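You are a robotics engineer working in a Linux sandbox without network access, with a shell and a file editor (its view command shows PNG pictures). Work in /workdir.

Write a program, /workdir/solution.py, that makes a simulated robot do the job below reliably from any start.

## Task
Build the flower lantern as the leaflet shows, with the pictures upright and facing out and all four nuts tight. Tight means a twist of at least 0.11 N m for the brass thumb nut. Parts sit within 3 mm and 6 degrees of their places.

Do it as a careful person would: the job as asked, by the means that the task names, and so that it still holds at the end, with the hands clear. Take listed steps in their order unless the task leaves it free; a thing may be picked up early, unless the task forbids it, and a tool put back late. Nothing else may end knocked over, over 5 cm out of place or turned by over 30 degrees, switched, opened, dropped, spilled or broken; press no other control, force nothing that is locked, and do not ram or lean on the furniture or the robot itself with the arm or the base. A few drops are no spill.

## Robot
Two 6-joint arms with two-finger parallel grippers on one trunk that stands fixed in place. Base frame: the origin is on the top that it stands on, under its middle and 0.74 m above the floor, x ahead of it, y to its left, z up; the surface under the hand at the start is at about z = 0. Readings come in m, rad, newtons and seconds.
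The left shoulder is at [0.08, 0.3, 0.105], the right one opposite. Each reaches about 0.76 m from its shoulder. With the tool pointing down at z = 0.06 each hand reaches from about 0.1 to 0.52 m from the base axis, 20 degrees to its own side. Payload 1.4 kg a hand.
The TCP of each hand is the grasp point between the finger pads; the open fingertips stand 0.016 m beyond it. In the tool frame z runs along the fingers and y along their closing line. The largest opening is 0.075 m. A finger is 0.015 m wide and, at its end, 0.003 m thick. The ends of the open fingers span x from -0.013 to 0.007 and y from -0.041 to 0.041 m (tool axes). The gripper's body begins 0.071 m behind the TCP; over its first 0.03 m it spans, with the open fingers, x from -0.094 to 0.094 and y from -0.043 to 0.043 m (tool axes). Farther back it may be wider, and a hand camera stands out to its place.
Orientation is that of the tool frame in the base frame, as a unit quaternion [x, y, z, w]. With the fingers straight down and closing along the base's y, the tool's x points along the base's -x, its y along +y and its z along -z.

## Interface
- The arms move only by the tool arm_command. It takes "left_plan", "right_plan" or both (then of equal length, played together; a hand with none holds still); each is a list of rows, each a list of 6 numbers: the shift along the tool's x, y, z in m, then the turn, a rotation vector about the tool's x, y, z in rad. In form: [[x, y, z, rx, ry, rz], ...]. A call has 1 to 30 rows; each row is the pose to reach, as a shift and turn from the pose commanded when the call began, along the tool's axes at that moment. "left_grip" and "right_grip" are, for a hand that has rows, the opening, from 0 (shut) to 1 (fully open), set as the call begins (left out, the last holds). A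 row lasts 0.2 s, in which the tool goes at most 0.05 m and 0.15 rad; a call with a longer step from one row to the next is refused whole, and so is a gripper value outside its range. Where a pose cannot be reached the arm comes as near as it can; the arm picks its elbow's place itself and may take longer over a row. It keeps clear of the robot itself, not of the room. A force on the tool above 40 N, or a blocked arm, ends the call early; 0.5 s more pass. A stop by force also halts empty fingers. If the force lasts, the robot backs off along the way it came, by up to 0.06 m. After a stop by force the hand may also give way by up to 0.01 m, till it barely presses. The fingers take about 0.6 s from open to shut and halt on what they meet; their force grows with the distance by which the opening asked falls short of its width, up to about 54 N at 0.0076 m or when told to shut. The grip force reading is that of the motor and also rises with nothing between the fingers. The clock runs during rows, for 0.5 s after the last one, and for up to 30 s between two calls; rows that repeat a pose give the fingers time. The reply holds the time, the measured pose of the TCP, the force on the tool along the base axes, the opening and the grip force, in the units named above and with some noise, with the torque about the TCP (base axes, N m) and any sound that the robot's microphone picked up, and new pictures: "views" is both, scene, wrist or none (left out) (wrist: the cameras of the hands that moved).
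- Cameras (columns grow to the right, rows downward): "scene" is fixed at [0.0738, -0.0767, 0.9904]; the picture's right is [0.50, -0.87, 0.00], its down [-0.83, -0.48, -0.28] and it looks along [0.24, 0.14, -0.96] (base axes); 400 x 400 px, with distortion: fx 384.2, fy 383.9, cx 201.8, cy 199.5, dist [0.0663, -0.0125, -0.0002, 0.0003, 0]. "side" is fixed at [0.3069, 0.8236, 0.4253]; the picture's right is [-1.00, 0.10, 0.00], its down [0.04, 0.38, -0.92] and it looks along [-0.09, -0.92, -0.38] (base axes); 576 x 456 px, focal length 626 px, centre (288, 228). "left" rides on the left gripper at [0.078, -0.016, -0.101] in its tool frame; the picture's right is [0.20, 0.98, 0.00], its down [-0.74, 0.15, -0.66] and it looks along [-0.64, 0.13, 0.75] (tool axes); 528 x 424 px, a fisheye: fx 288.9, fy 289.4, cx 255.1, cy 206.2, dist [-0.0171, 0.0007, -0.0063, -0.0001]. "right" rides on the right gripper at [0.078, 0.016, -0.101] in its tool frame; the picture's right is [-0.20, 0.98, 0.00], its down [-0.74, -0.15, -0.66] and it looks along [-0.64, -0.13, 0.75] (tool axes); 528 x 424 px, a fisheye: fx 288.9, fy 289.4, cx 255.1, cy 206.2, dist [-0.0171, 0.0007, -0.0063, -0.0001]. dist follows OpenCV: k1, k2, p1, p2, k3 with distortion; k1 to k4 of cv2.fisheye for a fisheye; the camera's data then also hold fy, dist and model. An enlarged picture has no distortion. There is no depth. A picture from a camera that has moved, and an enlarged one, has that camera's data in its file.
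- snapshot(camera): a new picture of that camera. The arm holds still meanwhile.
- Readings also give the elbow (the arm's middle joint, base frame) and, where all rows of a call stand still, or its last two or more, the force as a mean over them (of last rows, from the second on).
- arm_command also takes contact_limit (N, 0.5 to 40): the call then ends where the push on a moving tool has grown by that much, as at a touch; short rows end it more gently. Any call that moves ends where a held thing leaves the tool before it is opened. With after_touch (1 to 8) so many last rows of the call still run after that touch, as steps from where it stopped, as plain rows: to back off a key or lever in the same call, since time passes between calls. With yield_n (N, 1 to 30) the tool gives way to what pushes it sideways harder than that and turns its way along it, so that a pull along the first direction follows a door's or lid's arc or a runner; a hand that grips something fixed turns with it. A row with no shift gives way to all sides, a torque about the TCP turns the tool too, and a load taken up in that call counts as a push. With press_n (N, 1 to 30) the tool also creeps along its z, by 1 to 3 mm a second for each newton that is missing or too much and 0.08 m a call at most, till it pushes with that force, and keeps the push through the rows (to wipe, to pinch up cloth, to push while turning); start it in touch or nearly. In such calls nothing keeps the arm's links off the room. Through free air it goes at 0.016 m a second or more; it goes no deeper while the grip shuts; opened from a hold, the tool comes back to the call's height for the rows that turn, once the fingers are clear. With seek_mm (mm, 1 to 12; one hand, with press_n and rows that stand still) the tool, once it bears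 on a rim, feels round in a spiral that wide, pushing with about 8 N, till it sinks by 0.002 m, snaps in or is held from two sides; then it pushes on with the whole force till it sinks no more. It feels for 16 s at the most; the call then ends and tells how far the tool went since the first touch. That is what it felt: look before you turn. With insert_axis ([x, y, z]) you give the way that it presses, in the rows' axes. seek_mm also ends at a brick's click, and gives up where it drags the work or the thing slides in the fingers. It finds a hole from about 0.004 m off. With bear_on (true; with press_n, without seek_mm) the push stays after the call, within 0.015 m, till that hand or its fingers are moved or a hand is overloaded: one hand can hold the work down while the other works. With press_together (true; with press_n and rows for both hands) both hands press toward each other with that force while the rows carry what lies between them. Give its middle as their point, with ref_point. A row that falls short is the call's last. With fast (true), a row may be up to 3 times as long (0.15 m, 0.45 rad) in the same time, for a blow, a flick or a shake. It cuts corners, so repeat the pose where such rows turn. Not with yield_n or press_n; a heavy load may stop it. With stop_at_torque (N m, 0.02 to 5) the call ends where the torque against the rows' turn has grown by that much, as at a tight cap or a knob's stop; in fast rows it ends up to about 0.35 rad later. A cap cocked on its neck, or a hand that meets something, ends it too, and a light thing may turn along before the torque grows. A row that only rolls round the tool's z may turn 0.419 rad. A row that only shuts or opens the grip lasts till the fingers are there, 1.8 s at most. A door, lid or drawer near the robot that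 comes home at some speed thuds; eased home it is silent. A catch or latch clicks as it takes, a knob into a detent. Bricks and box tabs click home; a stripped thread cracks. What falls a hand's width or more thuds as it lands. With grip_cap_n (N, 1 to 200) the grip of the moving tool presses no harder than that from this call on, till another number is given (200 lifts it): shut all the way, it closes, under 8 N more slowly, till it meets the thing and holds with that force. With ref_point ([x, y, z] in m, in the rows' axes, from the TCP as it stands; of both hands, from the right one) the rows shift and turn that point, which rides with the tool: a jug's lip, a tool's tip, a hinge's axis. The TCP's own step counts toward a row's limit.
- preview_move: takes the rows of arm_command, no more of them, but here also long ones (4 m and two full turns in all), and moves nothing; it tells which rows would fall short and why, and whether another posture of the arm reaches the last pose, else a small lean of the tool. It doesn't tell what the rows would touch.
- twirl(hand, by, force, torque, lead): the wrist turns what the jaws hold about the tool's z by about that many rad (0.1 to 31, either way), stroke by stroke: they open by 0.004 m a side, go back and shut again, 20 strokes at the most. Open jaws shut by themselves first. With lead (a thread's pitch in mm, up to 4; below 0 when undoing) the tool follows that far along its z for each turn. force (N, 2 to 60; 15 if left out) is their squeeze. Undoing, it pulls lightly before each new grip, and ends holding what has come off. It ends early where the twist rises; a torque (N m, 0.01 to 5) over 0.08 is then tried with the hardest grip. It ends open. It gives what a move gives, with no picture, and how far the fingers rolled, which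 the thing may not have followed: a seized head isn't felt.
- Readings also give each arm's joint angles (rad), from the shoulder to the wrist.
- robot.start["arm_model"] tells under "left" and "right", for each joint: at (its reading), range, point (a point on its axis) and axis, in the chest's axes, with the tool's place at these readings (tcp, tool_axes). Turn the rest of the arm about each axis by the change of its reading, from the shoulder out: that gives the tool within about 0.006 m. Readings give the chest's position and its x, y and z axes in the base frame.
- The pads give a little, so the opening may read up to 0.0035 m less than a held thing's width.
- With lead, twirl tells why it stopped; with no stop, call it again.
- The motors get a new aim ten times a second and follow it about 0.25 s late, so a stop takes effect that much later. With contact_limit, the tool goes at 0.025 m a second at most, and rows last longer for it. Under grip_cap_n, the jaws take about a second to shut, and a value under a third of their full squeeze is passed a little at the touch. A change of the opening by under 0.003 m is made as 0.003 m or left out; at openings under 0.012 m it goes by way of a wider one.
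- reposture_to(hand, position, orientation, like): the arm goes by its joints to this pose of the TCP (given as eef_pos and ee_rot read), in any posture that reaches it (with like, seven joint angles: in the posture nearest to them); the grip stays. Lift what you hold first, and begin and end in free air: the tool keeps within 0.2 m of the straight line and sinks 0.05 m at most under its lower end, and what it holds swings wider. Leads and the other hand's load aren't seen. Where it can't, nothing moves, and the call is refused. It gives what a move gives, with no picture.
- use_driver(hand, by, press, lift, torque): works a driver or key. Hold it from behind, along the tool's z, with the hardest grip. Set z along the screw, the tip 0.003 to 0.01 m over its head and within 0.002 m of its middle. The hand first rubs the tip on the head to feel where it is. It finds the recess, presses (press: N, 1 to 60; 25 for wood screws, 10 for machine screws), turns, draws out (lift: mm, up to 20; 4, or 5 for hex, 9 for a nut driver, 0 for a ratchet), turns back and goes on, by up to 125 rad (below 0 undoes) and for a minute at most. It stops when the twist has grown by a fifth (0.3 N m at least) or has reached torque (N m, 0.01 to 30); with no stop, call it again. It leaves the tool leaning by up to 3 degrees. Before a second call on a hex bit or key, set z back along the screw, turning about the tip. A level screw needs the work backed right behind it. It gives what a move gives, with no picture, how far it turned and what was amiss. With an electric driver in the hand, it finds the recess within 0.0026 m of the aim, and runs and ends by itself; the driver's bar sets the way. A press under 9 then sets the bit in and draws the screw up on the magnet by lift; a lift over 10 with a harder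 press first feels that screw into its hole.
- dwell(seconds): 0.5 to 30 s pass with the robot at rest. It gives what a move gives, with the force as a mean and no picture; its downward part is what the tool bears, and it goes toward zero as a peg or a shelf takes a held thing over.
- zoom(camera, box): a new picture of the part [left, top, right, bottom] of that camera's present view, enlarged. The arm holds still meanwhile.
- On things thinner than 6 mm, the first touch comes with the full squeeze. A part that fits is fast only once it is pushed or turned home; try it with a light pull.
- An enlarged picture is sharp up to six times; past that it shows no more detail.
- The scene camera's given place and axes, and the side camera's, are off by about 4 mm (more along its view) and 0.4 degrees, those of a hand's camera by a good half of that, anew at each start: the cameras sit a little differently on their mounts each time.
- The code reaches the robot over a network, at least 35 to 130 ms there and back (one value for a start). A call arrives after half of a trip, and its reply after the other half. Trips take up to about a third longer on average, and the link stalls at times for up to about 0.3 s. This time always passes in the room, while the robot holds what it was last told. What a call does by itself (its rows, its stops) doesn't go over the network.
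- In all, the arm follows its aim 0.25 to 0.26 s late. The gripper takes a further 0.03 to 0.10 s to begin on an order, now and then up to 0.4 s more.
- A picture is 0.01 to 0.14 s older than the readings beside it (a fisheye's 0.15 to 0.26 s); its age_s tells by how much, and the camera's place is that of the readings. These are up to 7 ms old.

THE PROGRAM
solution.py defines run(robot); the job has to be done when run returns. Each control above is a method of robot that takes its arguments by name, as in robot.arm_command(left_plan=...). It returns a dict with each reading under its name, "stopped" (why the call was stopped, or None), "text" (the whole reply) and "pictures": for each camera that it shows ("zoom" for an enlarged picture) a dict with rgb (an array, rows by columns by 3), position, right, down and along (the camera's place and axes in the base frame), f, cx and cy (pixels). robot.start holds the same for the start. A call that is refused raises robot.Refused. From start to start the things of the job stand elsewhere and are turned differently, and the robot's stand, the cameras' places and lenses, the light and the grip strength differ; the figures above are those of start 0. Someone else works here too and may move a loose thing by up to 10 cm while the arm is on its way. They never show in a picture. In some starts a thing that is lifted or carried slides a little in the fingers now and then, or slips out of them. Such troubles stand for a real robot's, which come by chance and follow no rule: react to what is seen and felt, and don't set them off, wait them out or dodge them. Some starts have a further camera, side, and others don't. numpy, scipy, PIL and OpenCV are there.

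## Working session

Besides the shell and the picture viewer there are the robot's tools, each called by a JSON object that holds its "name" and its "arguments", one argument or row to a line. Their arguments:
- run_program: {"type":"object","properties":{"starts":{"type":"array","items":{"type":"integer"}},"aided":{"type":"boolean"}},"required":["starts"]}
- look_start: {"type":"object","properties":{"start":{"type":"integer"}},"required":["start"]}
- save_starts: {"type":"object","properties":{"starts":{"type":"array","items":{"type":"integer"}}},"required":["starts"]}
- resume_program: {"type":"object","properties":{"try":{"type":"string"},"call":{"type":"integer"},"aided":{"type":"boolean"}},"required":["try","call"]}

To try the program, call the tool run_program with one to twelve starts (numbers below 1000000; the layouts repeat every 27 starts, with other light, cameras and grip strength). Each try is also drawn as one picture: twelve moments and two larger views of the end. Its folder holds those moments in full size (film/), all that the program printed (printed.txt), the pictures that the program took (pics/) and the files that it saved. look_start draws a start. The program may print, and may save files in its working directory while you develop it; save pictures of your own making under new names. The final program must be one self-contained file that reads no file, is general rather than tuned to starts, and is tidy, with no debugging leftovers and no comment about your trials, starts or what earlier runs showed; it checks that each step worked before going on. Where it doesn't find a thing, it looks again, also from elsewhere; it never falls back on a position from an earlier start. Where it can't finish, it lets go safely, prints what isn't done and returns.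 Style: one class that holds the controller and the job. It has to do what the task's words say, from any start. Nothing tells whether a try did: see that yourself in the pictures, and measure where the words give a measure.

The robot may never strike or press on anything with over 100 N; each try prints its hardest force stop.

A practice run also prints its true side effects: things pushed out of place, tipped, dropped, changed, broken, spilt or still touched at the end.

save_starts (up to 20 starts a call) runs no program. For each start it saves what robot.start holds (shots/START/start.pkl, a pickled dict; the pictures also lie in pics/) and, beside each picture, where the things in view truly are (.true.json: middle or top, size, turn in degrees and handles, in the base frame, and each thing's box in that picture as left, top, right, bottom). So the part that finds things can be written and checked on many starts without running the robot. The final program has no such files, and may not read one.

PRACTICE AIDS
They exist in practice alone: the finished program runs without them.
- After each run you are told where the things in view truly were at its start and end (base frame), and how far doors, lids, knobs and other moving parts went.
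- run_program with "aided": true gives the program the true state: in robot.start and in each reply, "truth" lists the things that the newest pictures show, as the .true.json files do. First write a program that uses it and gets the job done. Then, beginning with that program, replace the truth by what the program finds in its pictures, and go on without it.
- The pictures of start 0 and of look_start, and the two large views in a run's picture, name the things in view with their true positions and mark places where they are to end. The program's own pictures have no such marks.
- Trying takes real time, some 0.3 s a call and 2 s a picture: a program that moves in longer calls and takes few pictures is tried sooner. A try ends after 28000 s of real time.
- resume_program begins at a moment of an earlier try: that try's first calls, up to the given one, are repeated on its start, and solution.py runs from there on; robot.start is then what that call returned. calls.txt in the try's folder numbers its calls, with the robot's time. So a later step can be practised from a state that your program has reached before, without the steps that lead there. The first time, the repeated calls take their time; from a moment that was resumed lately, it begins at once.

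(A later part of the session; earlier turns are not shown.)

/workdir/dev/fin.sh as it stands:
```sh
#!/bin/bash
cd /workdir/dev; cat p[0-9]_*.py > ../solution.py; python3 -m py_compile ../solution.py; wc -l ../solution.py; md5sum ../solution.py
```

{"name": "run_program", "arguments": {
  "starts": [1000,1001,2001,2012,2101,2104,2109,2115,2200,2203],
  "aided": true
}}

```text
start 1000: the program ran to its end; ended at 1288 s after 991 calls; force stops 0; side effects: none; picture: runs/047_start1000/film.png
truly, at the start (base frame, m): lantern base middle [0.434, -0.24, 0.077], turned 108.0 degrees; battery candle middle [0.488, -0.535, 0.04], turned -152.0 degrees; grooved corner post middle [0.269, -0.125, 0.06], turned -90.0 degrees; grooved corner post middle [0.333, -0.125, 0.06], turned -90.0 degrees; grooved corner post middle [0.397, -0.125, 0.06], turned -90.0 degrees; grooved corner post middle [0.461, -0.125, 0.06], turned -90.0 degrees; flower panel middle [0.272, -0.025, 0.056], turned -90.0 degrees; flower panel middle [0.336, -0.025, 0.056], turned -90.0 degrees; flower panel middle [0.4, -0.025, 0.056], turned -90.0 degrees; flower panel middle [0.464, -0.025, 0.056], turned -90.0 degrees; lantern top frame middle [0.425, -0.41, 0.022], turned -90.0 degrees; lantern roof middle [0.157, -0.559, 0.021], turned 1.0 degrees; brass thumb nut middle [0.366, -0.499, 0.016], turned 36.0 degrees; brass thumb nut middle [0.319, -0.28, 0.016], turned -49.0 degrees; brass thumb nut middle [0.261, -0.36, 0.016], turned 90.0 degrees; brass thumb nut middle [0.154, -0.432, 0.007], turned -19.0 degrees
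truly, at the end (base frame, m): lantern base middle [0.364, -0.229, 0.077], turned 15.0 degrees; battery candle middle [0.363, -0.229, 0.056], turned 116.0 degrees; grooved corner post middle [0.395, -0.174, 0.076], turned -165.0 degrees; grooved corner post middle [0.309, -0.197, 0.076], turned -165.0 degrees; grooved corner post middle [0.419, -0.26, 0.076], turned -165.0 degrees; grooved corner post middle [0.332, -0.285, 0.076], turned -165.0 degrees; flower panel middle [0.374, -0.272, 0.079], turned 16.0 degrees; flower panel middle [0.32, -0.24, 0.079], turned -76.0 degrees; flower panel middle [0.352, -0.185, 0.079], turned -165.0 degrees; lantern top frame middle [0.364, -0.229, 0.131], turned -75.0 degrees; lantern roof middle [0.364, -0.229, 0.148], turned 105.0 degrees; brass thumb nut middle [0.419, -0.261, 0.142], turned 11.0 degrees; brass thumb nut middle [0.396, -0.174, 0.142], turned 5.0 degrees; brass thumb nut middle [0.332, -0.284, 0.142], turned 120.0 degrees; brass thumb nut middle [0.309, -0.197, 0.142], turned 59.0 degrees; towel basket middle [0.335, 0.29, 0.035], turned -90.0 degrees
The lantern is built.
1288 s

start 1001: the program ran to its end; ended at 1334 s after 947 calls; force stops 0; side effects: none; picture: runs/047_start1001/film.png
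truly, at the start (base frame, m): lantern base middle [0.365, 0.065, 0.077], turned -111.0 degrees; battery candle middle [0.393, -0.214, 0.04], turned -180.0 degrees; grooved corner post middle [0.269, 0.175, 0.06], turned -90.0 degrees; grooved corner post middle [0.333, 0.175, 0.06], turned -90.0 degrees; grooved corner post middle [0.397, 0.175, 0.06], turned -90.0 degrees; grooved corner post middle [0.461, 0.175, 0.06], turned -90.0 degrees; flower panel middle [0.272, 0.275, 0.056], turned -90.0 degrees; flower panel middle [0.336, 0.275, 0.056], turned -90.0 degrees; flower panel middle [0.4, 0.275, 0.056], turned -90.0 degrees; flower panel middle [0.464, 0.275, 0.056], turned -90.0 degrees; lantern top frame middle [0.425, -0.11, 0.022], turned -90.0 degrees; lantern roof middle [0.257, -0.167, 0.03], turned 145.0 degrees; brass thumb nut middle [0.313, -0.06, 0.016], turned 90.0 degrees; brass thumb nut middle [0.5, 0.012, 0.016], turned -56.0 degrees; brass thumb nut middle [0.261, -0.06, 0.016], turned 90.0 degrees; brass thumb nut middle [0.308, -0.289, 0.007], turned 154.0 degrees
truly, at the end (base frame, m): lantern base middle [0.299, 0.066, 0.077], turned -60.0 degrees; battery candle middle [0.3, 0.066, 0.056], turned -120.0 degrees; grooved corner post middle [0.238, 0.082, 0.076], turned -61.0 degrees; grooved corner post middle [0.284, 0.004, 0.076], turned -60.0 degrees; grooved corner post middle [0.316, 0.128, 0.076], turned -62.0 degrees; grooved corner post middle [0.361, 0.049, 0.076], turned -57.0 degrees; flower panel middle [0.322, 0.026, 0.079], turned 30.0 degrees; flower panel middle [0.276, 0.104, 0.079], turned -149.0 degrees; flower panel middle [0.26, 0.042, 0.079], turned -59.0 degrees; flower panel middle [0.337, 0.088, 0.079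], turned 120.0 degrees; lantern top frame middle [0.299, 0.066, 0.131], turned -59.0 degrees; lantern roof middle [0.299, 0.066, 0.148], turned -149.0 degrees; brass thumb nut middle [0.316, 0.127, 0.142], turned 62.0 degrees; brass thumb nut middle [0.361, 0.05, 0.142], turned -94.0 degrees; brass thumb nut middle [0.238, 0.082, 0.142], turned 15.0 degrees; brass thumb nut middle [0.283, 0.004, 0.142], turned -78.0 degrees
The lantern is built.
1334 s

start 2001: the program ran to its end; ended at 1021 s after 729 calls; force stops 0; side effects: none; picture: runs/047_start2001/film.png
truly, at the start (base frame, m): lantern base middle [0.315, 0.1, 0.077], turned -90.0 degrees; battery candle middle [0.344, -0.179, 0.04], turned -77.0 degrees; grooved corner post middle [0.219, 0.225, 0.06], turned -90.0 degrees; grooved corner post middle [0.283, 0.225, 0.06], turned -90.0 degrees; grooved corner post middle [0.347, 0.225, 0.06], turned -90.0 degrees; grooved corner post middle [0.411, 0.225, 0.06], turned -90.0 degrees; flower panel middle [0.222, 0.325, 0.056], turned -90.0 degrees; flower panel middle [0.286, 0.325, 0.056], turned -90.0 degrees; flower panel middle [0.35, 0.325, 0.056], turned -90.0 degrees; flower panel middle [0.414, 0.325, 0.056], turned -90.0 degrees; lantern top frame middle [0.375, -0.06, 0.022], turned -90.0 degrees; lantern roof middle [0.099, -0.082, 0.021], turned -75.0 degrees; brass thumb nut middle [0.422, 0.052, 0.016], turned -63.0 degrees; brass thumb nut middle [0.24, -0.116, 0.016], turned 104.0 degrees; brass thumb nut middle [0.229, 0.04, 0.016], turned 89.0 degrees; brass thumb nut middle [0.224, -0.065, 0.016], turned -143.0 degrees
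truly, at the end (base frame, m): lantern base middle [0.248, 0.141, 0.077], turned -90.0 degrees; battery candle middle [0.344, -0.179, 0.04], turned -77.0 degrees; grooved corner post middle [0.293, 0.186, 0.076], turned 0.0 degrees; grooved corner post middle [0.203, 0.185, 0.076], turned -90.0 degrees; grooved corner post middle [0.203, 0.096, 0.076], turned -180.0 degrees; grooved corner post middle [0.293, 0.096, 0.076], turned -90.0 degrees; flower panel middle [0.223, 0.325, 0.056], turned -90.0 degrees; flower panel middle [0.287, 0.325, 0.056], turned -90.0 degrees; flower panel middle [0.351, 0.325, 0.056], turned -90.0 degrees; flower panel middle [0.415, 0.325, 0.056], turned -90.0 degrees; lantern top frame middle [0.247, 0.141, 0.131], turned -90.0 degrees; lantern roof middle [0.099, -0.082, 0.021], turned -75.0 degrees; brass thumb nut middle [0.293, 0.095, 0.147], turned -51.0 degrees; brass thumb nut middle [0.293, 0.185, 0.147], turned 126.0 degrees; brass thumb nut middle [0.203, 0.186, 0.147], turned -31.0 degrees; brass thumb nut middle [0.203, 0.096, 0.147], turned 97.0 degrees
Trying again: the nut is not in the fingers
Trying again: the nut lies otherwise than it seemed
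Trying again: the nut is not in the fingers
Trying again: no nut can be brought to its place
Trying again: the nut is not in the fingers
Trying again: no nut can be brought to its place
Trying again: no nut can be brought to its place
Trying again: no nut can be brought to its place
Trying again: the nut is not in the fingers
Trying again: no nut can be brought to its place
Trying again: no nut can be brought to its place
The lantern is built.
1021 s

start 2012: the program ran to its end; ended at 1267 s after 885 calls; force stops 0; side effects: none; picture: runs/047_start2012/film.png
truly, at the start (base frame, m): lantern base middle [0.444, -0.244, 0.077], turned -84.0 degrees; battery candle middle [0.375, -0.507, 0.04], turned 6.0 degrees; grooved corner post middle [0.281, -0.124, 0.06], turned -91.0 degrees; grooved corner post middle [0.345, -0.125, 0.06], turned -91.0 degrees; grooved corner post middle [0.409, -0.126, 0.06], turned -91.0 degrees; grooved corner post middle [0.473, -0.127, 0.06], turned -91.0 degrees; flower panel middle [0.285, -0.024, 0.056], turned -91.0 degrees; flower panel middle [0.349, -0.025, 0.056], turned -91.0 degrees; flower panel middle [0.413, -0.026, 0.056], turned -91.0 degrees; flower panel middle [0.477, -0.027, 0.056], turned -91.0 degrees; lantern top frame middle [0.432, -0.411, 0.022], turned -91.0 degrees; lantern roof middle [0.283, -0.532, 0.03], turned 5.0 degrees; brass thumb nut middle [0.328, -0.216, 0.016], turned 43.0 degrees; brass thumb nut middle [0.32, -0.411, 0.016], turned 89.0 degrees; brass thumb nut middle [0.269, -0.358, 0.016], turned 89.0 degrees; brass thumb nut middle [0.189, -0.492, 0.007], turned -26.0 degrees
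truly, at the end (base frame, m): lantern base middle [0.376, -0.27, 0.077], turned -84.0 degrees; battery candle middle [0.445, -0.506, 0.028], turned 44.0 degrees; grooved corner post middle [0.336, -0.319, 0.076], turned -84.0 degrees; grooved corner post middle [0.327, -0.23, 0.076], turned -84.0 degrees; grooved corner post middle [0.425, -0.31, 0.076], turned -84.0 degrees; grooved corner post middle [0.416, -0.22, 0.076], turned -84.0 degrees; flower panel middle [0.287, -0.024, 0.056], turned -91.0 degrees; flower panel middle [0.351, -0.025, 0.056], turned -91.0 degrees; flower panel middle [0.415, -0.026, 0.056], turned -91.0 degrees; flower panel middle [0.479, -0.027, 0.056], turned -91.0 degrees; lantern top frame middle [0.375, -0.269, 0.131], turned -84.0 degrees; lantern roof middle [0.283, -0.532, 0.03], turned 5.0 degrees; brass thumb nut middle [0.457, -0.522, 0.016], turned -151.0 degrees; brass thumb nut middle [0.327, -0.23, 0.147], turned 116.0 degrees; brass thumb nut middle [0.336, -0.319, 0.147], turned 140.0 degrees; brass thumb nut middle [0.416, -0.22, 0.147], turned -150.0 degrees
Trying again: the nut is not in the fingers
Trying again: the nut is not in the fingers
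Trying again: the nut is not where it was
Trying again: no nut can be brought to its place
Trying again: no nut can be brought to its place
Trying again: no nut can be brought to its place
Trying again: no nut can be brought to its place
Trying again: no nut can be brought to its place
Trying again: no nut can be brought to its place
Trying again: no nut can be brought to its place
Trying again: no nut can be brought to its place
Trying again: no nut can be brought to its place
Trying again: no nut can be brought to its place
Trying again: no nut can be brought to its place
Giving up: the same step keeps failing
Not done: nut
1267 s

start 2101: the program ran to its end; ended at 616 s after 498 calls; force stops 0; side effects: none; picture: runs/047_start2101/film.png
truly, at the start (base frame, m): lantern base middle [0.393, -0.142, 0.077], turned 24.0 degrees; battery candle middle [0.483, -0.414, 0.04], turned 131.0 degrees; grooved corner post middle [0.269, -0.025, 0.06], turned -90.0 degrees; grooved corner post middle [0.333, -0.025, 0.06], turned -90.0 degrees; grooved corner post middle [0.397, -0.025, 0.06], turned -90.0 degrees; grooved corner post middle [0.461, -0.025, 0.06], turned -90.0 degrees; flower panel middle [0.272, 0.075, 0.056], turned -90.0 degrees; flower panel middle [0.336, 0.075, 0.056], turned -90.0 degrees; flower panel middle [0.4, 0.075, 0.056], turned -90.0 degrees; flower panel middle [0.464, 0.075, 0.056], turned -90.0 degrees; lantern top frame middle [0.425, -0.31, 0.022], turned -90.0 degrees; lantern roof middle [0.239, -0.387, 0.03], turned 57.0 degrees; brass thumb nut middle [0.362, -0.41, 0.016], turned 132.0 degrees; brass thumb nut middle [0.328, -0.299, 0.016], turned 151.0 degrees; brass thumb nut middle [0.267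, -0.216, 0.016], turned 169.0 degrees; brass thumb nut middle [0.296, -0.478, 0.008], turned 172.0 degrees
truly, at the end (base frame, m): lantern base middle [0.389, -0.135, 0.077], turned 169.0 degrees; battery candle middle [0.483, -0.414, 0.04], turned 131.0 degrees; grooved corner post middle [0.441, -0.099, 0.076], turned -11.0 degrees; grooved corner post middle [0.425, -0.189, 0.076], turned -11.0 degrees; grooved corner post middle [0.352, -0.082, 0.076], turned 79.0 degrees; grooved corner post middle [0.336, -0.171, 0.076], turned 79.0 degrees; flower panel middle [0.38, -0.18, 0.079], turned -12.0 degrees; flower panel middle [0.433, -0.143, 0.079], turned -99.0 degrees; flower panel middle [0.345, -0.128, 0.079], turned -101.0 degrees; flower panel middle [0.396, -0.09, 0.079], turned 170.0 degrees; lantern top frame middle [0.425, -0.31, 0.022], turned -90.0 degrees; lantern roof middle [0.239, -0.387, 0.03], turned 57.0 degrees; brass thumb nut middle [0.362, -0.41, 0.016], turned 131.0 degrees; brass thumb nut middle [0.328, -0.299, 0.016], turned 151.0 degrees; brass thumb nut middle [0.267, -0.216, 0.016], turned 169.0 degrees; brass thumb nut middle [0.296, -0.478, 0.008], turned 172.0 degrees
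Trying again: the panel is not in the fingers
The lantern is built.
616 s

start 2104: the program ran to its end; ended at 1002 s after 679 calls; force stops 1, the hardest at 171 N; side effects: none; picture: runs/047_start2104/film.png
truly, at the start (base frame, m): lantern base middle [0.261, 0.105, 0.077], turned 24.0 degrees; battery candle middle [0.431, 0.046, 0.04], turned -110.0 degrees; grooved corner post middle [0.219, 0.225, 0.06], turned -90.0 degrees; grooved corner post middle [0.283, 0.225, 0.06], turned -90.0 degrees; grooved corner post middle [0.347, 0.225, 0.06], turned -90.0 degrees; grooved corner post middle [0.411, 0.225, 0.06], turned -90.0 degrees; flower panel middle [0.222, 0.325, 0.056], turned -90.0 degrees; flower panel middle [0.286, 0.325, 0.056], turned -90.0 degrees; flower panel middle [0.35, 0.325, 0.056], turned -90.0 degrees; flower panel middle [0.414, 0.325, 0.056], turned -90.0 degrees; lantern top frame middle [0.375, -0.06, 0.022], turned -90.0 degrees; lantern roof middle [0.141, -0.068, 0.025], turned 40.0 degrees; brass thumb nut middle [0.445, -0.144, 0.016], turned -14.0 degrees; brass thumb nut middle [0.447, 0.155, 0.016], turned -16.0 degrees; brass thumb nut middle [0.211, -0.01, 0.016], turned 90.0 degrees; brass thumb nut middle [0.178, -0.144, 0.016], turned -110.0 degrees
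truly, at the end (base frame, m): lantern base middle [0.292, 0.12, 0.077], turned -25.0 degrees; battery candle middle [0.431, 0.046, 0.04], turned -110.0 degrees; grooved corner post middle [0.232, 0.098, 0.076], turned 156.0 degrees; grooved corner post middle [0.315, 0.059, 0.076], turned 156.0 degrees; grooved corner post middle [0.271, 0.18, 0.076], turned 156.0 degrees; grooved corner post middle [0.352, 0.142, 0.076], turned 155.0 degrees; flower panel middle [0.333, 0.101, 0.079], turned 66.0 degrees; flower panel middle [0.252, 0.139, 0.079], turned -116.0 degrees; flower panel middle [0.274, -0.167, 0.057], turned -60.0 degrees; flower panel middle [0.311, 0.161, 0.079], turned 155.0 degrees; lantern top frame middle [0.375, -0.06, 0.022], turned -90.0 degrees; lantern roof middle [0.14, -0.068, 0.025], turned 39.0 degrees; brass thumb nut middle [0.445, -0.144, 0.016], turned -14.0 degrees; brass thumb nut middle [0.447, 0.155, 0.016], turned -16.0 degrees; brass thumb nut middle [0.211, -0.01, 0.016], turned 90.0 degrees; brass thumb nut middle [0.178, -0.144, 0.016], turned -110.0 degrees
Trying again: the panel is not in the fingers
Trying again: the panel is not in the fingers
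Trying again: the fallen panel is not where it was
Trying again: no panel can be brought to its place
Trying again: no panel can be brought to its place
Trying again: no panel can be brought to its place
Trying again: no panel can be brought to its place
Trying again: no panel can be brought to its place
Trying again: no panel can be brought to its place
Trying again: no panel can be brought to its place
Trying again: no panel can be brought to its place
Trying again: no panel can be brought to its place
Trying again: no panel can be brought to its place
Trying again: no panel can be brought to its place
Giving up: the same step keeps failing
Not done: panel
1002 s

start 2109: the program ran to its end; ended at 946 s after 617 calls; force stops 0; side effects: none; picture: runs/047_start2109/film.png
truly, at the start (base frame, m): lantern base middle [0.315, 0.1, 0.077], turned -90.0 degrees; battery candle middle [0.344, -0.179, 0.04], turned -77.0 degrees; grooved corner post middle [0.219, 0.225, 0.06], turned -90.0 degrees; grooved corner post middle [0.283, 0.225, 0.06], turned -90.0 degrees; grooved corner post middle [0.347, 0.225, 0.06], turned -90.0 degrees; grooved corner post middle [0.411, 0.225, 0.06], turned -90.0 degrees; flower panel middle [0.222, 0.325, 0.056], turned -90.0 degrees; flower panel middle [0.286, 0.325, 0.056], turned -90.0 degrees; flower panel middle [0.35, 0.325, 0.056], turned -90.0 degrees; flower panel middle [0.414, 0.325, 0.056], turned -90.0 degrees; lantern top frame middle [0.375, -0.06, 0.022], turned -90.0 degrees; lantern roof middle [0.099, -0.082, 0.021], turned -75.0 degrees; brass thumb nut middle [0.422, 0.052, 0.016], turned -63.0 degrees; brass thumb nut middle [0.24, -0.116, 0.016], turned 104.0 degrees;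 brass thumb nut middle [0.229, 0.04, 0.016], turned 89.0 degrees; brass thumb nut middle [0.224, -0.065, 0.016], turned -143.0 degrees
truly, at the end (base frame, m): lantern base middle [0.315, 0.1, 0.077], turned -90.0 degrees; battery candle middle [0.344, -0.179, 0.04], turned -77.0 degrees; grooved corner post middle [0.361, 0.145, 0.076], turned -90.0 degrees; grooved corner post middle [0.27, 0.145, 0.076], turned -89.0 degrees; grooved corner post middle [0.271, 0.055, 0.076], turned 180.0 degrees; grooved corner post middle [0.36, 0.055, 0.076], turned -90.0 degrees; flower panel middle [0.316, 0.145, 0.079], turned 179.0 degrees; flower panel middle [0.119, -0.158, 0.002], turned -158.0 degrees; flower panel middle [0.315, 0.055, 0.079], turned 0.0 degrees; flower panel middle [0.271, 0.1, 0.079], turned -90.0 degrees; lantern top frame middle [0.375, -0.06, 0.022], turned -90.0 degrees; lantern roof middle [0.099, -0.082, 0.021], turned -74.0 degrees; brass thumb nut middle [0.422, 0.052, 0.016], turned -63.0 degrees; brass thumb nut middle [0.24, -0.116, 0.016], turned 104.0 degrees; brass thumb nut middle [0.229, 0.04, 0.016], turned 88.0 degrees; brass thumb nut middle [0.224, -0.065, 0.016], turned -143.0 degrees
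Trying again: the panel is not in the fingers
Trying again: the panel is not in the fingers
Trying again: the left hand finds no free way
Trying again: no panel can be brought to its place
Trying again: no panel can be brought to its place
Trying again: no panel can be brought to its place
Trying again: no panel can be brought to its place
Trying again: no panel can be brought to its place
Trying again: no panel can be brought to its place
Trying again: no panel can be brought to its place
Trying again: no panel can be brought to its place
Trying again: no panel can be brought to its place
Giving up: the same step keeps failing
Not done: panel
946 s

start 2115: the program ran to its end; ended at 901 s after 663 calls; force stops 0; side effects: none; picture: runs/047_start2115/film.png
truly, at the start (base frame, m): lantern base middle [0.443, -0.257, 0.077], turned 175.0 degrees; battery candle middle [0.498, -0.501, 0.04], turned -176.0 degrees; grooved corner post middle [0.273, -0.119, 0.06], turned -90.0 degrees; grooved corner post middle [0.337, -0.119, 0.06], turned -90.0 degrees; grooved corner post middle [0.401, -0.119, 0.06], turned -90.0 degrees; grooved corner post middle [0.465, -0.119, 0.06], turned -90.0 degrees; flower panel middle [0.276, -0.019, 0.056], turned -90.0 degrees; flower panel middle [0.34, -0.019, 0.056], turned -90.0 degrees; flower panel middle [0.404, -0.019, 0.056], turned -90.0 degrees; flower panel middle [0.468, -0.019, 0.056], turned -90.0 degrees; lantern top frame middle [0.429, -0.404, 0.022], turned -90.0 degrees; lantern roof middle [0.274, -0.576, 0.026], turned -107.0 degrees; brass thumb nut middle [0.472, -0.175, 0.016], turned -97.0 degrees; brass thumb nut middle [0.34, -0.3, 0.016], turned -136.0 degrees; brass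 thumb nut middle [0.265, -0.354, 0.016], turned 90.0 degrees; brass thumb nut middle [0.239, -0.498, 0.016], turned 83.0 degrees
truly, at the end (base frame, m): lantern base middle [0.394, -0.227, 0.077], turned -71.0 degrees; battery candle middle [0.498, -0.501, 0.04], turned -176.0 degrees; grooved corner post middle [0.452, -0.254, 0.076], turned 19.0 degrees; grooved corner post middle [0.366, -0.285, 0.076], turned 20.0 degrees; grooved corner post middle [0.421, -0.169, 0.076], turned 20.0 degrees; grooved corner post middle [0.336, -0.199, 0.076], turned 20.0 degrees; flower panel middle [0.351, -0.241, 0.079], turned -71.0 degrees; flower panel middle [0.379, -0.184, 0.079], turned -161.0 degrees; flower panel middle [0.41, -0.269, 0.079], turned 21.0 degrees; flower panel middle [0.436, -0.211, 0.079], turned 111.0 degrees; lantern top frame middle [0.429, -0.404, 0.022], turned -90.0 degrees; lantern roof middle [0.274, -0.577, 0.026], turned -106.0 degrees; brass thumb nut middle [0.472, -0.161, 0.016], turned -105.0 degrees; brass thumb nut middle [0.322, -0.298, 0.016], turned -82.0 degrees; brass thumb nut middle [0.265, -0.354, 0.016], turned 90.0 degrees; brass thumb nut middle [0.239, -0.498, 0.016], turned 83.0 degrees
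Trying again: the panel is not in the fingers
Trying again: no panel can be brought to its place
Trying again: no panel can be brought to its place
Trying again: no panel can be brought to its place
The lantern is built.
901 s

start 2200: the program ran to its end; ended at 577 s after 349 calls; force stops 0; side effects: none; picture: runs/047_start2200/film.png
truly, at the start (base frame, m): lantern base middle [0.42, -0.239, 0.077], turned -108.0 degrees; battery candle middle [0.435, -0.522, 0.04], turned -90.0 degrees; grooved corner post middle [0.269, -0.125, 0.06], turned -90.0 degrees; grooved corner post middle [0.333, -0.125, 0.06], turned -90.0 degrees; grooved corner post middle [0.397, -0.125, 0.06], turned -90.0 degrees; grooved corner post middle [0.461, -0.125, 0.06], turned -90.0 degrees; flower panel middle [0.272, -0.025, 0.056], turned -90.0 degrees; flower panel middle [0.336, -0.025, 0.056], turned -90.0 degrees; flower panel middle [0.4, -0.025, 0.056], turned -90.0 degrees; flower panel middle [0.464, -0.025, 0.056], turned -90.0 degrees; lantern top frame middle [0.448, -0.412, 0.022], turned -71.0 degrees; lantern roof middle [0.262, -0.586, 0.026], turned 113.0 degrees; brass thumb nut middle [0.307, -0.281, 0.016], turned -71.0 degrees; brass thumb nut middle [0.488, -0.523, 0.016], turned -136.0 degrees; brass thumb nut middle [0.288, -0.335, 0.016], turned 127.0 degrees; brass thumb nut middle [0.147, -0.426, 0.007], turned -121.0 degrees
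truly, at the end (base frame, m): lantern base middle [0.42, -0.239, 0.077], turned -108.0 degrees; battery candle middle [0.525, -0.397, 0.019], turned 9.0 degrees; grooved corner post middle [0.269, -0.125, 0.06], turned -90.0 degrees; grooved corner post middle [0.333, -0.125, 0.06], turned -90.0 degrees; grooved corner post middle [0.397, -0.125, 0.06], turned -90.0 degrees; grooved corner post middle [0.461, -0.125, 0.06], turned -90.0 degrees; flower panel middle [0.272, -0.025, 0.056], turned -90.0 degrees; flower panel middle [0.336, -0.025, 0.056], turned -90.0 degrees; flower panel middle [0.4, -0.025, 0.056], turned -90.0 degrees; flower panel middle [0.464, -0.025, 0.056], turned -90.0 degrees; lantern top frame middle [0.444, -0.413, 0.022], turned -73.0 degrees; lantern roof middle [0.262, -0.586, 0.026], turned 113.0 degrees; brass thumb nut middle [0.307, -0.281, 0.016], turned -71.0 degrees; brass thumb nut middle [0.488, -0.523, 0.016], turned -136.0 degrees; brass thumb nut middle [0.288, -0.335, 0.016], turned 127.0 degrees; brass thumb nut middle [0.147, -0.426, 0.007], turned -121.0 degrees
Trying again: the candle is not in the fingers
Trying again: no candle can be brought to its place
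Trying again: no candle can be brought to its place
Trying again: no candle can be brought to its place
Trying again: no candle can be brought to its place
Trying again: no candle can be brought to its place
Trying again: no candle can be brought to its place
Trying again: no candle can be brought to its place
Trying again: no candle can be brought to its place
Trying again: no candle can be brought to its place
Trying again: no candle can be brought to its place
Trying again: no candle can be brought to its place
Giving up: the same step keeps failing
Not done: candle, post, frame, roof
577 s

start 2203: the program ran to its end; ended at 811 s after 572 calls; force stops 0; side effects: none; picture: runs/047_start2203/film.png
truly, at the start (base frame, m): lantern base middle [0.372, -0.344, 0.077], turned -90.0 degrees; battery candle middle [0.346, -0.625, 0.04], turned 3.0 degrees; grooved corner post middle [0.274, -0.218, 0.06], turned -89.0 degrees; grooved corner post middle [0.338, -0.217, 0.06], turned -89.0 degrees; grooved corner post middle [0.402, -0.217, 0.06], turned -89.0 degrees; grooved corner post middle [0.466, -0.216, 0.06], turned -89.0 degrees; flower panel middle [0.275, -0.118, 0.056], turned -89.0 degrees; flower panel middle [0.339, -0.117, 0.056], turned -89.0 degrees; flower panel middle [0.403, -0.116, 0.056], turned -89.0 degrees; flower panel middle [0.467, -0.116, 0.056], turned -89.0 degrees; lantern top frame middle [0.433, -0.501, 0.022], turned -89.0 degrees; lantern roof middle [0.244, -0.669, 0.027], turned -21.0 degrees; brass thumb nut middle [0.349, -0.447, 0.016], turned -96.0 degrees; brass thumb nut middle [0.491, -0.409, 0.016], turned 111.0 degrees; brass thumb nut middle [0.276, -0.43, 0.016], turned -110.0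 degrees; brass thumb nut middle [0.16, -0.568, 0.007], turned -137.0 degrees
truly, at the end (base frame, m): lantern base middle [0.369, -0.354, 0.077], turned -93.0 degrees; battery candle middle [0.37, -0.354, 0.056], turned 54.0 degrees; grooved corner post middle [0.293, -0.167, 0.018], turned -16.0 degrees; grooved corner post middle [0.327, -0.308, 0.076], turned -93.0 degrees; grooved corner post middle [0.416, -0.311, 0.076], turned -91.0 degrees; grooved corner post middle [0.323, -0.397, 0.076], turned 87.0 degrees; flower panel middle [0.277, -0.118, 0.056], turned -89.0 degrees; flower panel middle [0.341, -0.117, 0.056], turned -89.0 degrees; flower panel middle [0.405, -0.116, 0.056], turned -89.0 degrees; flower panel middle [0.469, -0.116, 0.056], turned -89.0 degrees; lantern top frame middle [0.433, -0.501, 0.022], turned -89.0 degrees; lantern roof middle [0.244, -0.67, 0.027], turned -20.0 degrees; brass thumb nut middle [0.349, -0.447, 0.016], turned -96.0 degrees; brass thumb nut middle [0.491, -0.409, 0.016], turned 111.0 degrees; brass thumb nut middle [0.275, -0.43, 0.016], turned -110.0 degrees; brass thumb nut middle [0.16, -0.568, 0.007], turned -137.0 degrees
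Trying again: the candle is not in the fingers
Trying again: the post is not in the fingers
Trying again: the post is not in the fingers
Trying again: the post is not where it was
Trying again: the post is not where it was
Trying again: no post can be brought to its place
Trying again: no post can be brought to its place
Trying again: no post can be brought to its place
Trying again: no post can be brought to its place
Trying again: no post can be brought to its place
Trying again: no post can be brought to its place
Trying again: no post can be brought to its place
Trying again: no post can be brought to its place
Trying again: no post can be brought to its place
Trying again: no post can be brought to its place
Trying again: no post can be brought to its place
Trying again: no post can be brought to its place
Giving up: the same step keeps failing
Not done: post, frame, roof
811 s
```

```bash
cd /workdir/dev; ./fin.sh; cd ../runs/047_start2104; grep -n "STOPPED" log.txt; grep -n "==\|TROUBLE\|STOPPED\|FALLEN\|PINCHED\|SURVEYED\|TEXT" log.txt | sed -n '8,60p' | cut -c1-230
```

```text
2268 ../solution.py
a9fa2759bae738fd9629f2464c0878b0  ../solution.py
617:[410 568s 1253r] STOPPED arm_command stopped in row 6 (left hand): the force on the tool passed its limit at 171 N (the readings are from after the stop); the commanded pose is now the measured one
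416:[226 284s 706r] == STEER panel left at [ 216.65   94.87   31.04] lean 15 cost 3.1 turn -50 [ 32.17  13.78]
427:[249 305s 772r] == INSTALL panel left at [ 343.93  333.09    9.03] lean 20 cost 1.3
440:[260 324s 799r] == DROP at [ 340.87  322.21  147.02]
443:[265 329s 806r] TROUBLE the panel is not in the fingers advance:2197 install:1823 insert:1792 sight:1732 refit_held:1495 check_hold:1481
450:[274 339s 825r] FALLEN? lost [ 313.  181.  202.] up [-0.01 -0.    1.  ] n [-0.41 -0.91 -0.  ] T[  60.8   41.6  123.1] tilt 0.4/0
456:[277 343s 833r] FALLEN? fallen [ 294.  337.   23.] up [ 0.97 -0.25  0.01] n [-0.01 -0.    1.  ] T[-1.6  9.  -2.3] tilt 89.3/90
457:[277 343s 833r] SURVEYED lost: []
459:[277 343s 834r] == SCOOP left cost 4.9 gape 30 slant 60 [ 30.5   0.   47.5] fallen [ 294.  337.   23.] up [ 0.97 -0.25  0.01] n [-0.01 -0.    1.  ] T[-1.6  9.  -2.3] tilt 89.3/90
464:[289 369s 900r] PINCHED 0.0019 [31.5  -0.76 47.51] [ 1.37 -1.19 -1.17]mm [ 0.46  2.57 -0.21]deg held [ 298.  343.   86.] up [ 0.95 -0.27  0.13] n [-0.3  -0.85  0.43] T[-3.7  8.8  1.7] tilt 82.8/97
466:[289 369s 901r] == REGRIP (np.float64(2.2), array([   2. ,  118. ,   39.5]), array([ 19.39,   0.  ,  70.76]))
471:[301 389s 931r] PINCHED 0.0022 [19.93 -0.36 71.04] [-0.59 -0.45  0.81]mm [-0.01 -0.36 -0.17]deg held [   0.  118.   62.] up [-0.86  0.51 -0.  ] n [ 0.51  0.86 -0.06] T[-2.8  8.6 -0.6] tilt 90.2/90
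472:[301 389s 931r] == REGRIP (np.float64(0.8), array([ 242. , -102. ,   56.5]), array([-1.63,  0.  , 75.5 ]))
485:[309 411s 971r] TROUBLE the panel is not in the fingers advance:2170 turn_upright:1722 pinch:1675 check_hold:1481
493:[318 422s 986r] FALLEN? lost [ 241. -103.   55.] up [-0. -0.  1.] n [-0.87 -0.5  -0.  ] T[-32.6  63.9  -2. ] tilt 0.1/180
497:[321 426s 994r] FALLEN? lost [ 241. -103.   55.] up [-0. -0.  1.] n [-0.87 -0.5  -0.  ] T[-32.6  63.9  -2. ] tilt 0.1/180
500:[324 431s 1003r] FALLEN? lost [ 241. -103.   55.] up [-0. -0.  1.] n [-0.87 -0.5  -0.  ] T[-32.6  63.9  -2. ] tilt 0.1/180
505:[327 436s 1012r] FALLEN? lost [ 241. -103.   55.] up [-0. -0.  1.] n [-0.87 -0.5  -0.  ] T[-32.6  63.9  -2. ] tilt 0.1/180
509:[330 442s 1024r] FALLEN? lost [ 241. -103.   55.] up [-0. -0.  1.] n [-0.87 -0.5  -0.  ] T[-32.6  63.9  -2. ] tilt 0.1/180
516:[333 447s 1033r] FALLEN? lost [ 241. -103.   55.] up [-0. -0.  1.] n [-0.87 -0.5  -0.  ] T[-32.6  63.9  -2. ] tilt 0.1/180
522:[336 452s 1043r] FALLEN? lost [ 241. -103.   55.] up [-0. -0.  1.] n [-0.87 -0.5  -0.  ] T[-32.6  63.9  -2. ] tilt 0.1/180
525:[339 459s 1051r] FALLEN? lost [ 241. -103.   55.] up [-0. -0.  1.] n [-0.87 -0.5  -0.  ] T[-32.6  63.9  -2. ] tilt 0.1/180
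528:[342 464s 1059r] FALLEN? lost [ 241. -103.   55.] up [-0. -0.  1.] n [-0.87 -0.5  -0.  ] T[-32.6  63.9  -2. ] tilt 0.1/180
529:[342 464s 1059r] SURVEYED lost: ['panel']
531:[342 464s 1059r] == INSTALL panel left at [ 407.84  333.04    9.04] lean 20 cost 1.3
582:[384 518s 1174r] FALLEN? lost [ 241. -103.   55.] up [-0. -0.  1.] n [-0.87 -0.5  -0.  ] T[-32.6  63.9  -2. ] tilt 0.1/180
585:[387 524s 1184r] FALLEN? lost [ 241. -103.   55.] up [-0. -0.  1.] n [-0.87 -0.5  -0.  ] T[-32.6  63.9  -2. ] tilt 0.1/180
588:[390 528s 1191r] FALLEN? lost [ 241. -103.   55.] up [-0. -0.  1.] n [-0.87 -0.5  -0.  ] T[-32.6  63.9  -2. ] tilt 0.1/180
593:[393 533s 1201r] FALLEN? lost [ 241. -103.   55.] up [-0. -0.  1.] n [-0.87 -0.5  -0.  ] T[-32.6  63.9  -2. ] tilt 0.1/180
598:[396 537s 1210r] FALLEN? lost [ 241. -103.   55.] up [-0. -0.  1.] n [-0.87 -0.5  -0.  ] T[-32.6  63.9  -2. ] tilt 0.1/180
601:[399 544s 1220r] FALLEN? lost [ 241. -103.   55.] up [-0. -0.  1.] n [-0.87 -0.5  -0.  ] T[-32.6  63.9  -2. ] tilt 0.1/180
604:[402 549s 1229r] FALLEN? lost [ 241. -103.   55.] up [-0. -0.  1.] n [-0.87 -0.5  -0.  ] T[-32.6  63.9  -2. ] tilt 0.1/180
609:[405 554s 1239r] FALLEN? fallen [ 450.  309.   72.] up [ 0.49  0.01  0.87] n [-0.87  0.1   0.48] T[138.7 147.6  -6.6] tilt 29.2/0
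610:[405 554s 1239r] SURVEYED lost: []
612:[405 554s 1239r] == SCOOP left cost 2.1 gape 22 slant 36 [-15.8   0.   83. ] fallen [ 450.  309.   72.] up [ 0.49  0.01  0.87] n [-0.87  0.1   0.48] T[138.7 147.6  -6.6] tilt 29.2/0
615:[408 562s 1247r] TROUBLE the fallen panel is not where it was advance:2180 scoop:1689
617:[410 568s 1253r] STOPPED arm_command stopped in row 6 (left hand): the force on the tool passed its limit at 171 N (the readings are from after the stop); the commanded pose is now the measured one
618:[410 568s 1253r]    TEXT stops so far: 1, the hardest at 171 N
619:[410 568s 1253r]    TEXT stopped in row 6 (left hand): the force on the tool passed its limit at 171 N (the readings are from after the stop); the commanded pose is now the measured one
620:[411 569s 1255r]    TEXT stops so far: 1, the hardest at 171 N
621:[412 573s 1260r]    TEXT stops so far: 1, the hardest at 171 N
624:[415 577s 1268r]    TEXT stops so far: 1, the hardest at 171 N
631:[417 577s 1273r] FALLEN? lost [ 450.  309.   72.] up [ 0.49  0.01  0.87] n [-0.87  0.1   0.48] T[138.7 147.6  -6.6] tilt 29.2/0
632:[418 582s 1278r]    TEXT stops so far: 1, the hardest at 171 N
638:[420 582s 1282r] FALLEN? lost [ 450.  309.   72.] up [ 0.49  0.01  0.87] n [-0.87  0.1   0.48] T[138.7 147.6  -6.6] tilt 29.2/0
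639:[421 586s 1286r]    TEXT stops so far: 1, the hardest at 171 N
642:[423 586s 1290r] FALLEN? lost [ 450.  309.   72.] up [ 0.49  0.01  0.87] n [-0.87  0.1   0.48] T[138.7 147.6  -6.6] tilt 29.2/0
643:[424 591s 1294r]    TEXT stops so far: 1, the hardest at 171 N
647:[426 591s 1298r] FALLEN? lost [ 450.  309.   72.] up [ 0.49  0.01  0.87] n [-0.87  0.1   0.48] T[138.7 147.6  -6.6] tilt 29.2/0
648:[427 596s 1302r]    TEXT stops so far: 1, the hardest at 171 N
651:[429 596s 1305r] FALLEN? lost [ 450.  309.   72.] up [ 0.49  0.01  0.87] n [-0.87  0.1   0.48] T[138.7 147.6  -6.6] tilt 29.2/0
652:[430 600s 1309r]    TEXT stops so far: 1, the hardest at 171 N
655:[432 600s 1314r] FALLEN? lost [ 450.  309.   72.] up [ 0.49  0.01  0.87] n [-0.87  0.1   0.48] T[138.7 147.6  -6.6] tilt 29.2/0
656:[433 605s 1318r]    TEXT stops so far: 1, the hardest at 171 N
```

```bash
cd /workdir; cp dev/bak7/solution_tidy.py solution.py; python3 -m py_compile solution.py && md5sum solution.py runs/046_start1024/solution.py
```

```text
7469b55627397a9df4e48d491e8bed89  solution.py
7469b55627397a9df4e48d491e8bed89  runs/046_start1024/solution.py
```

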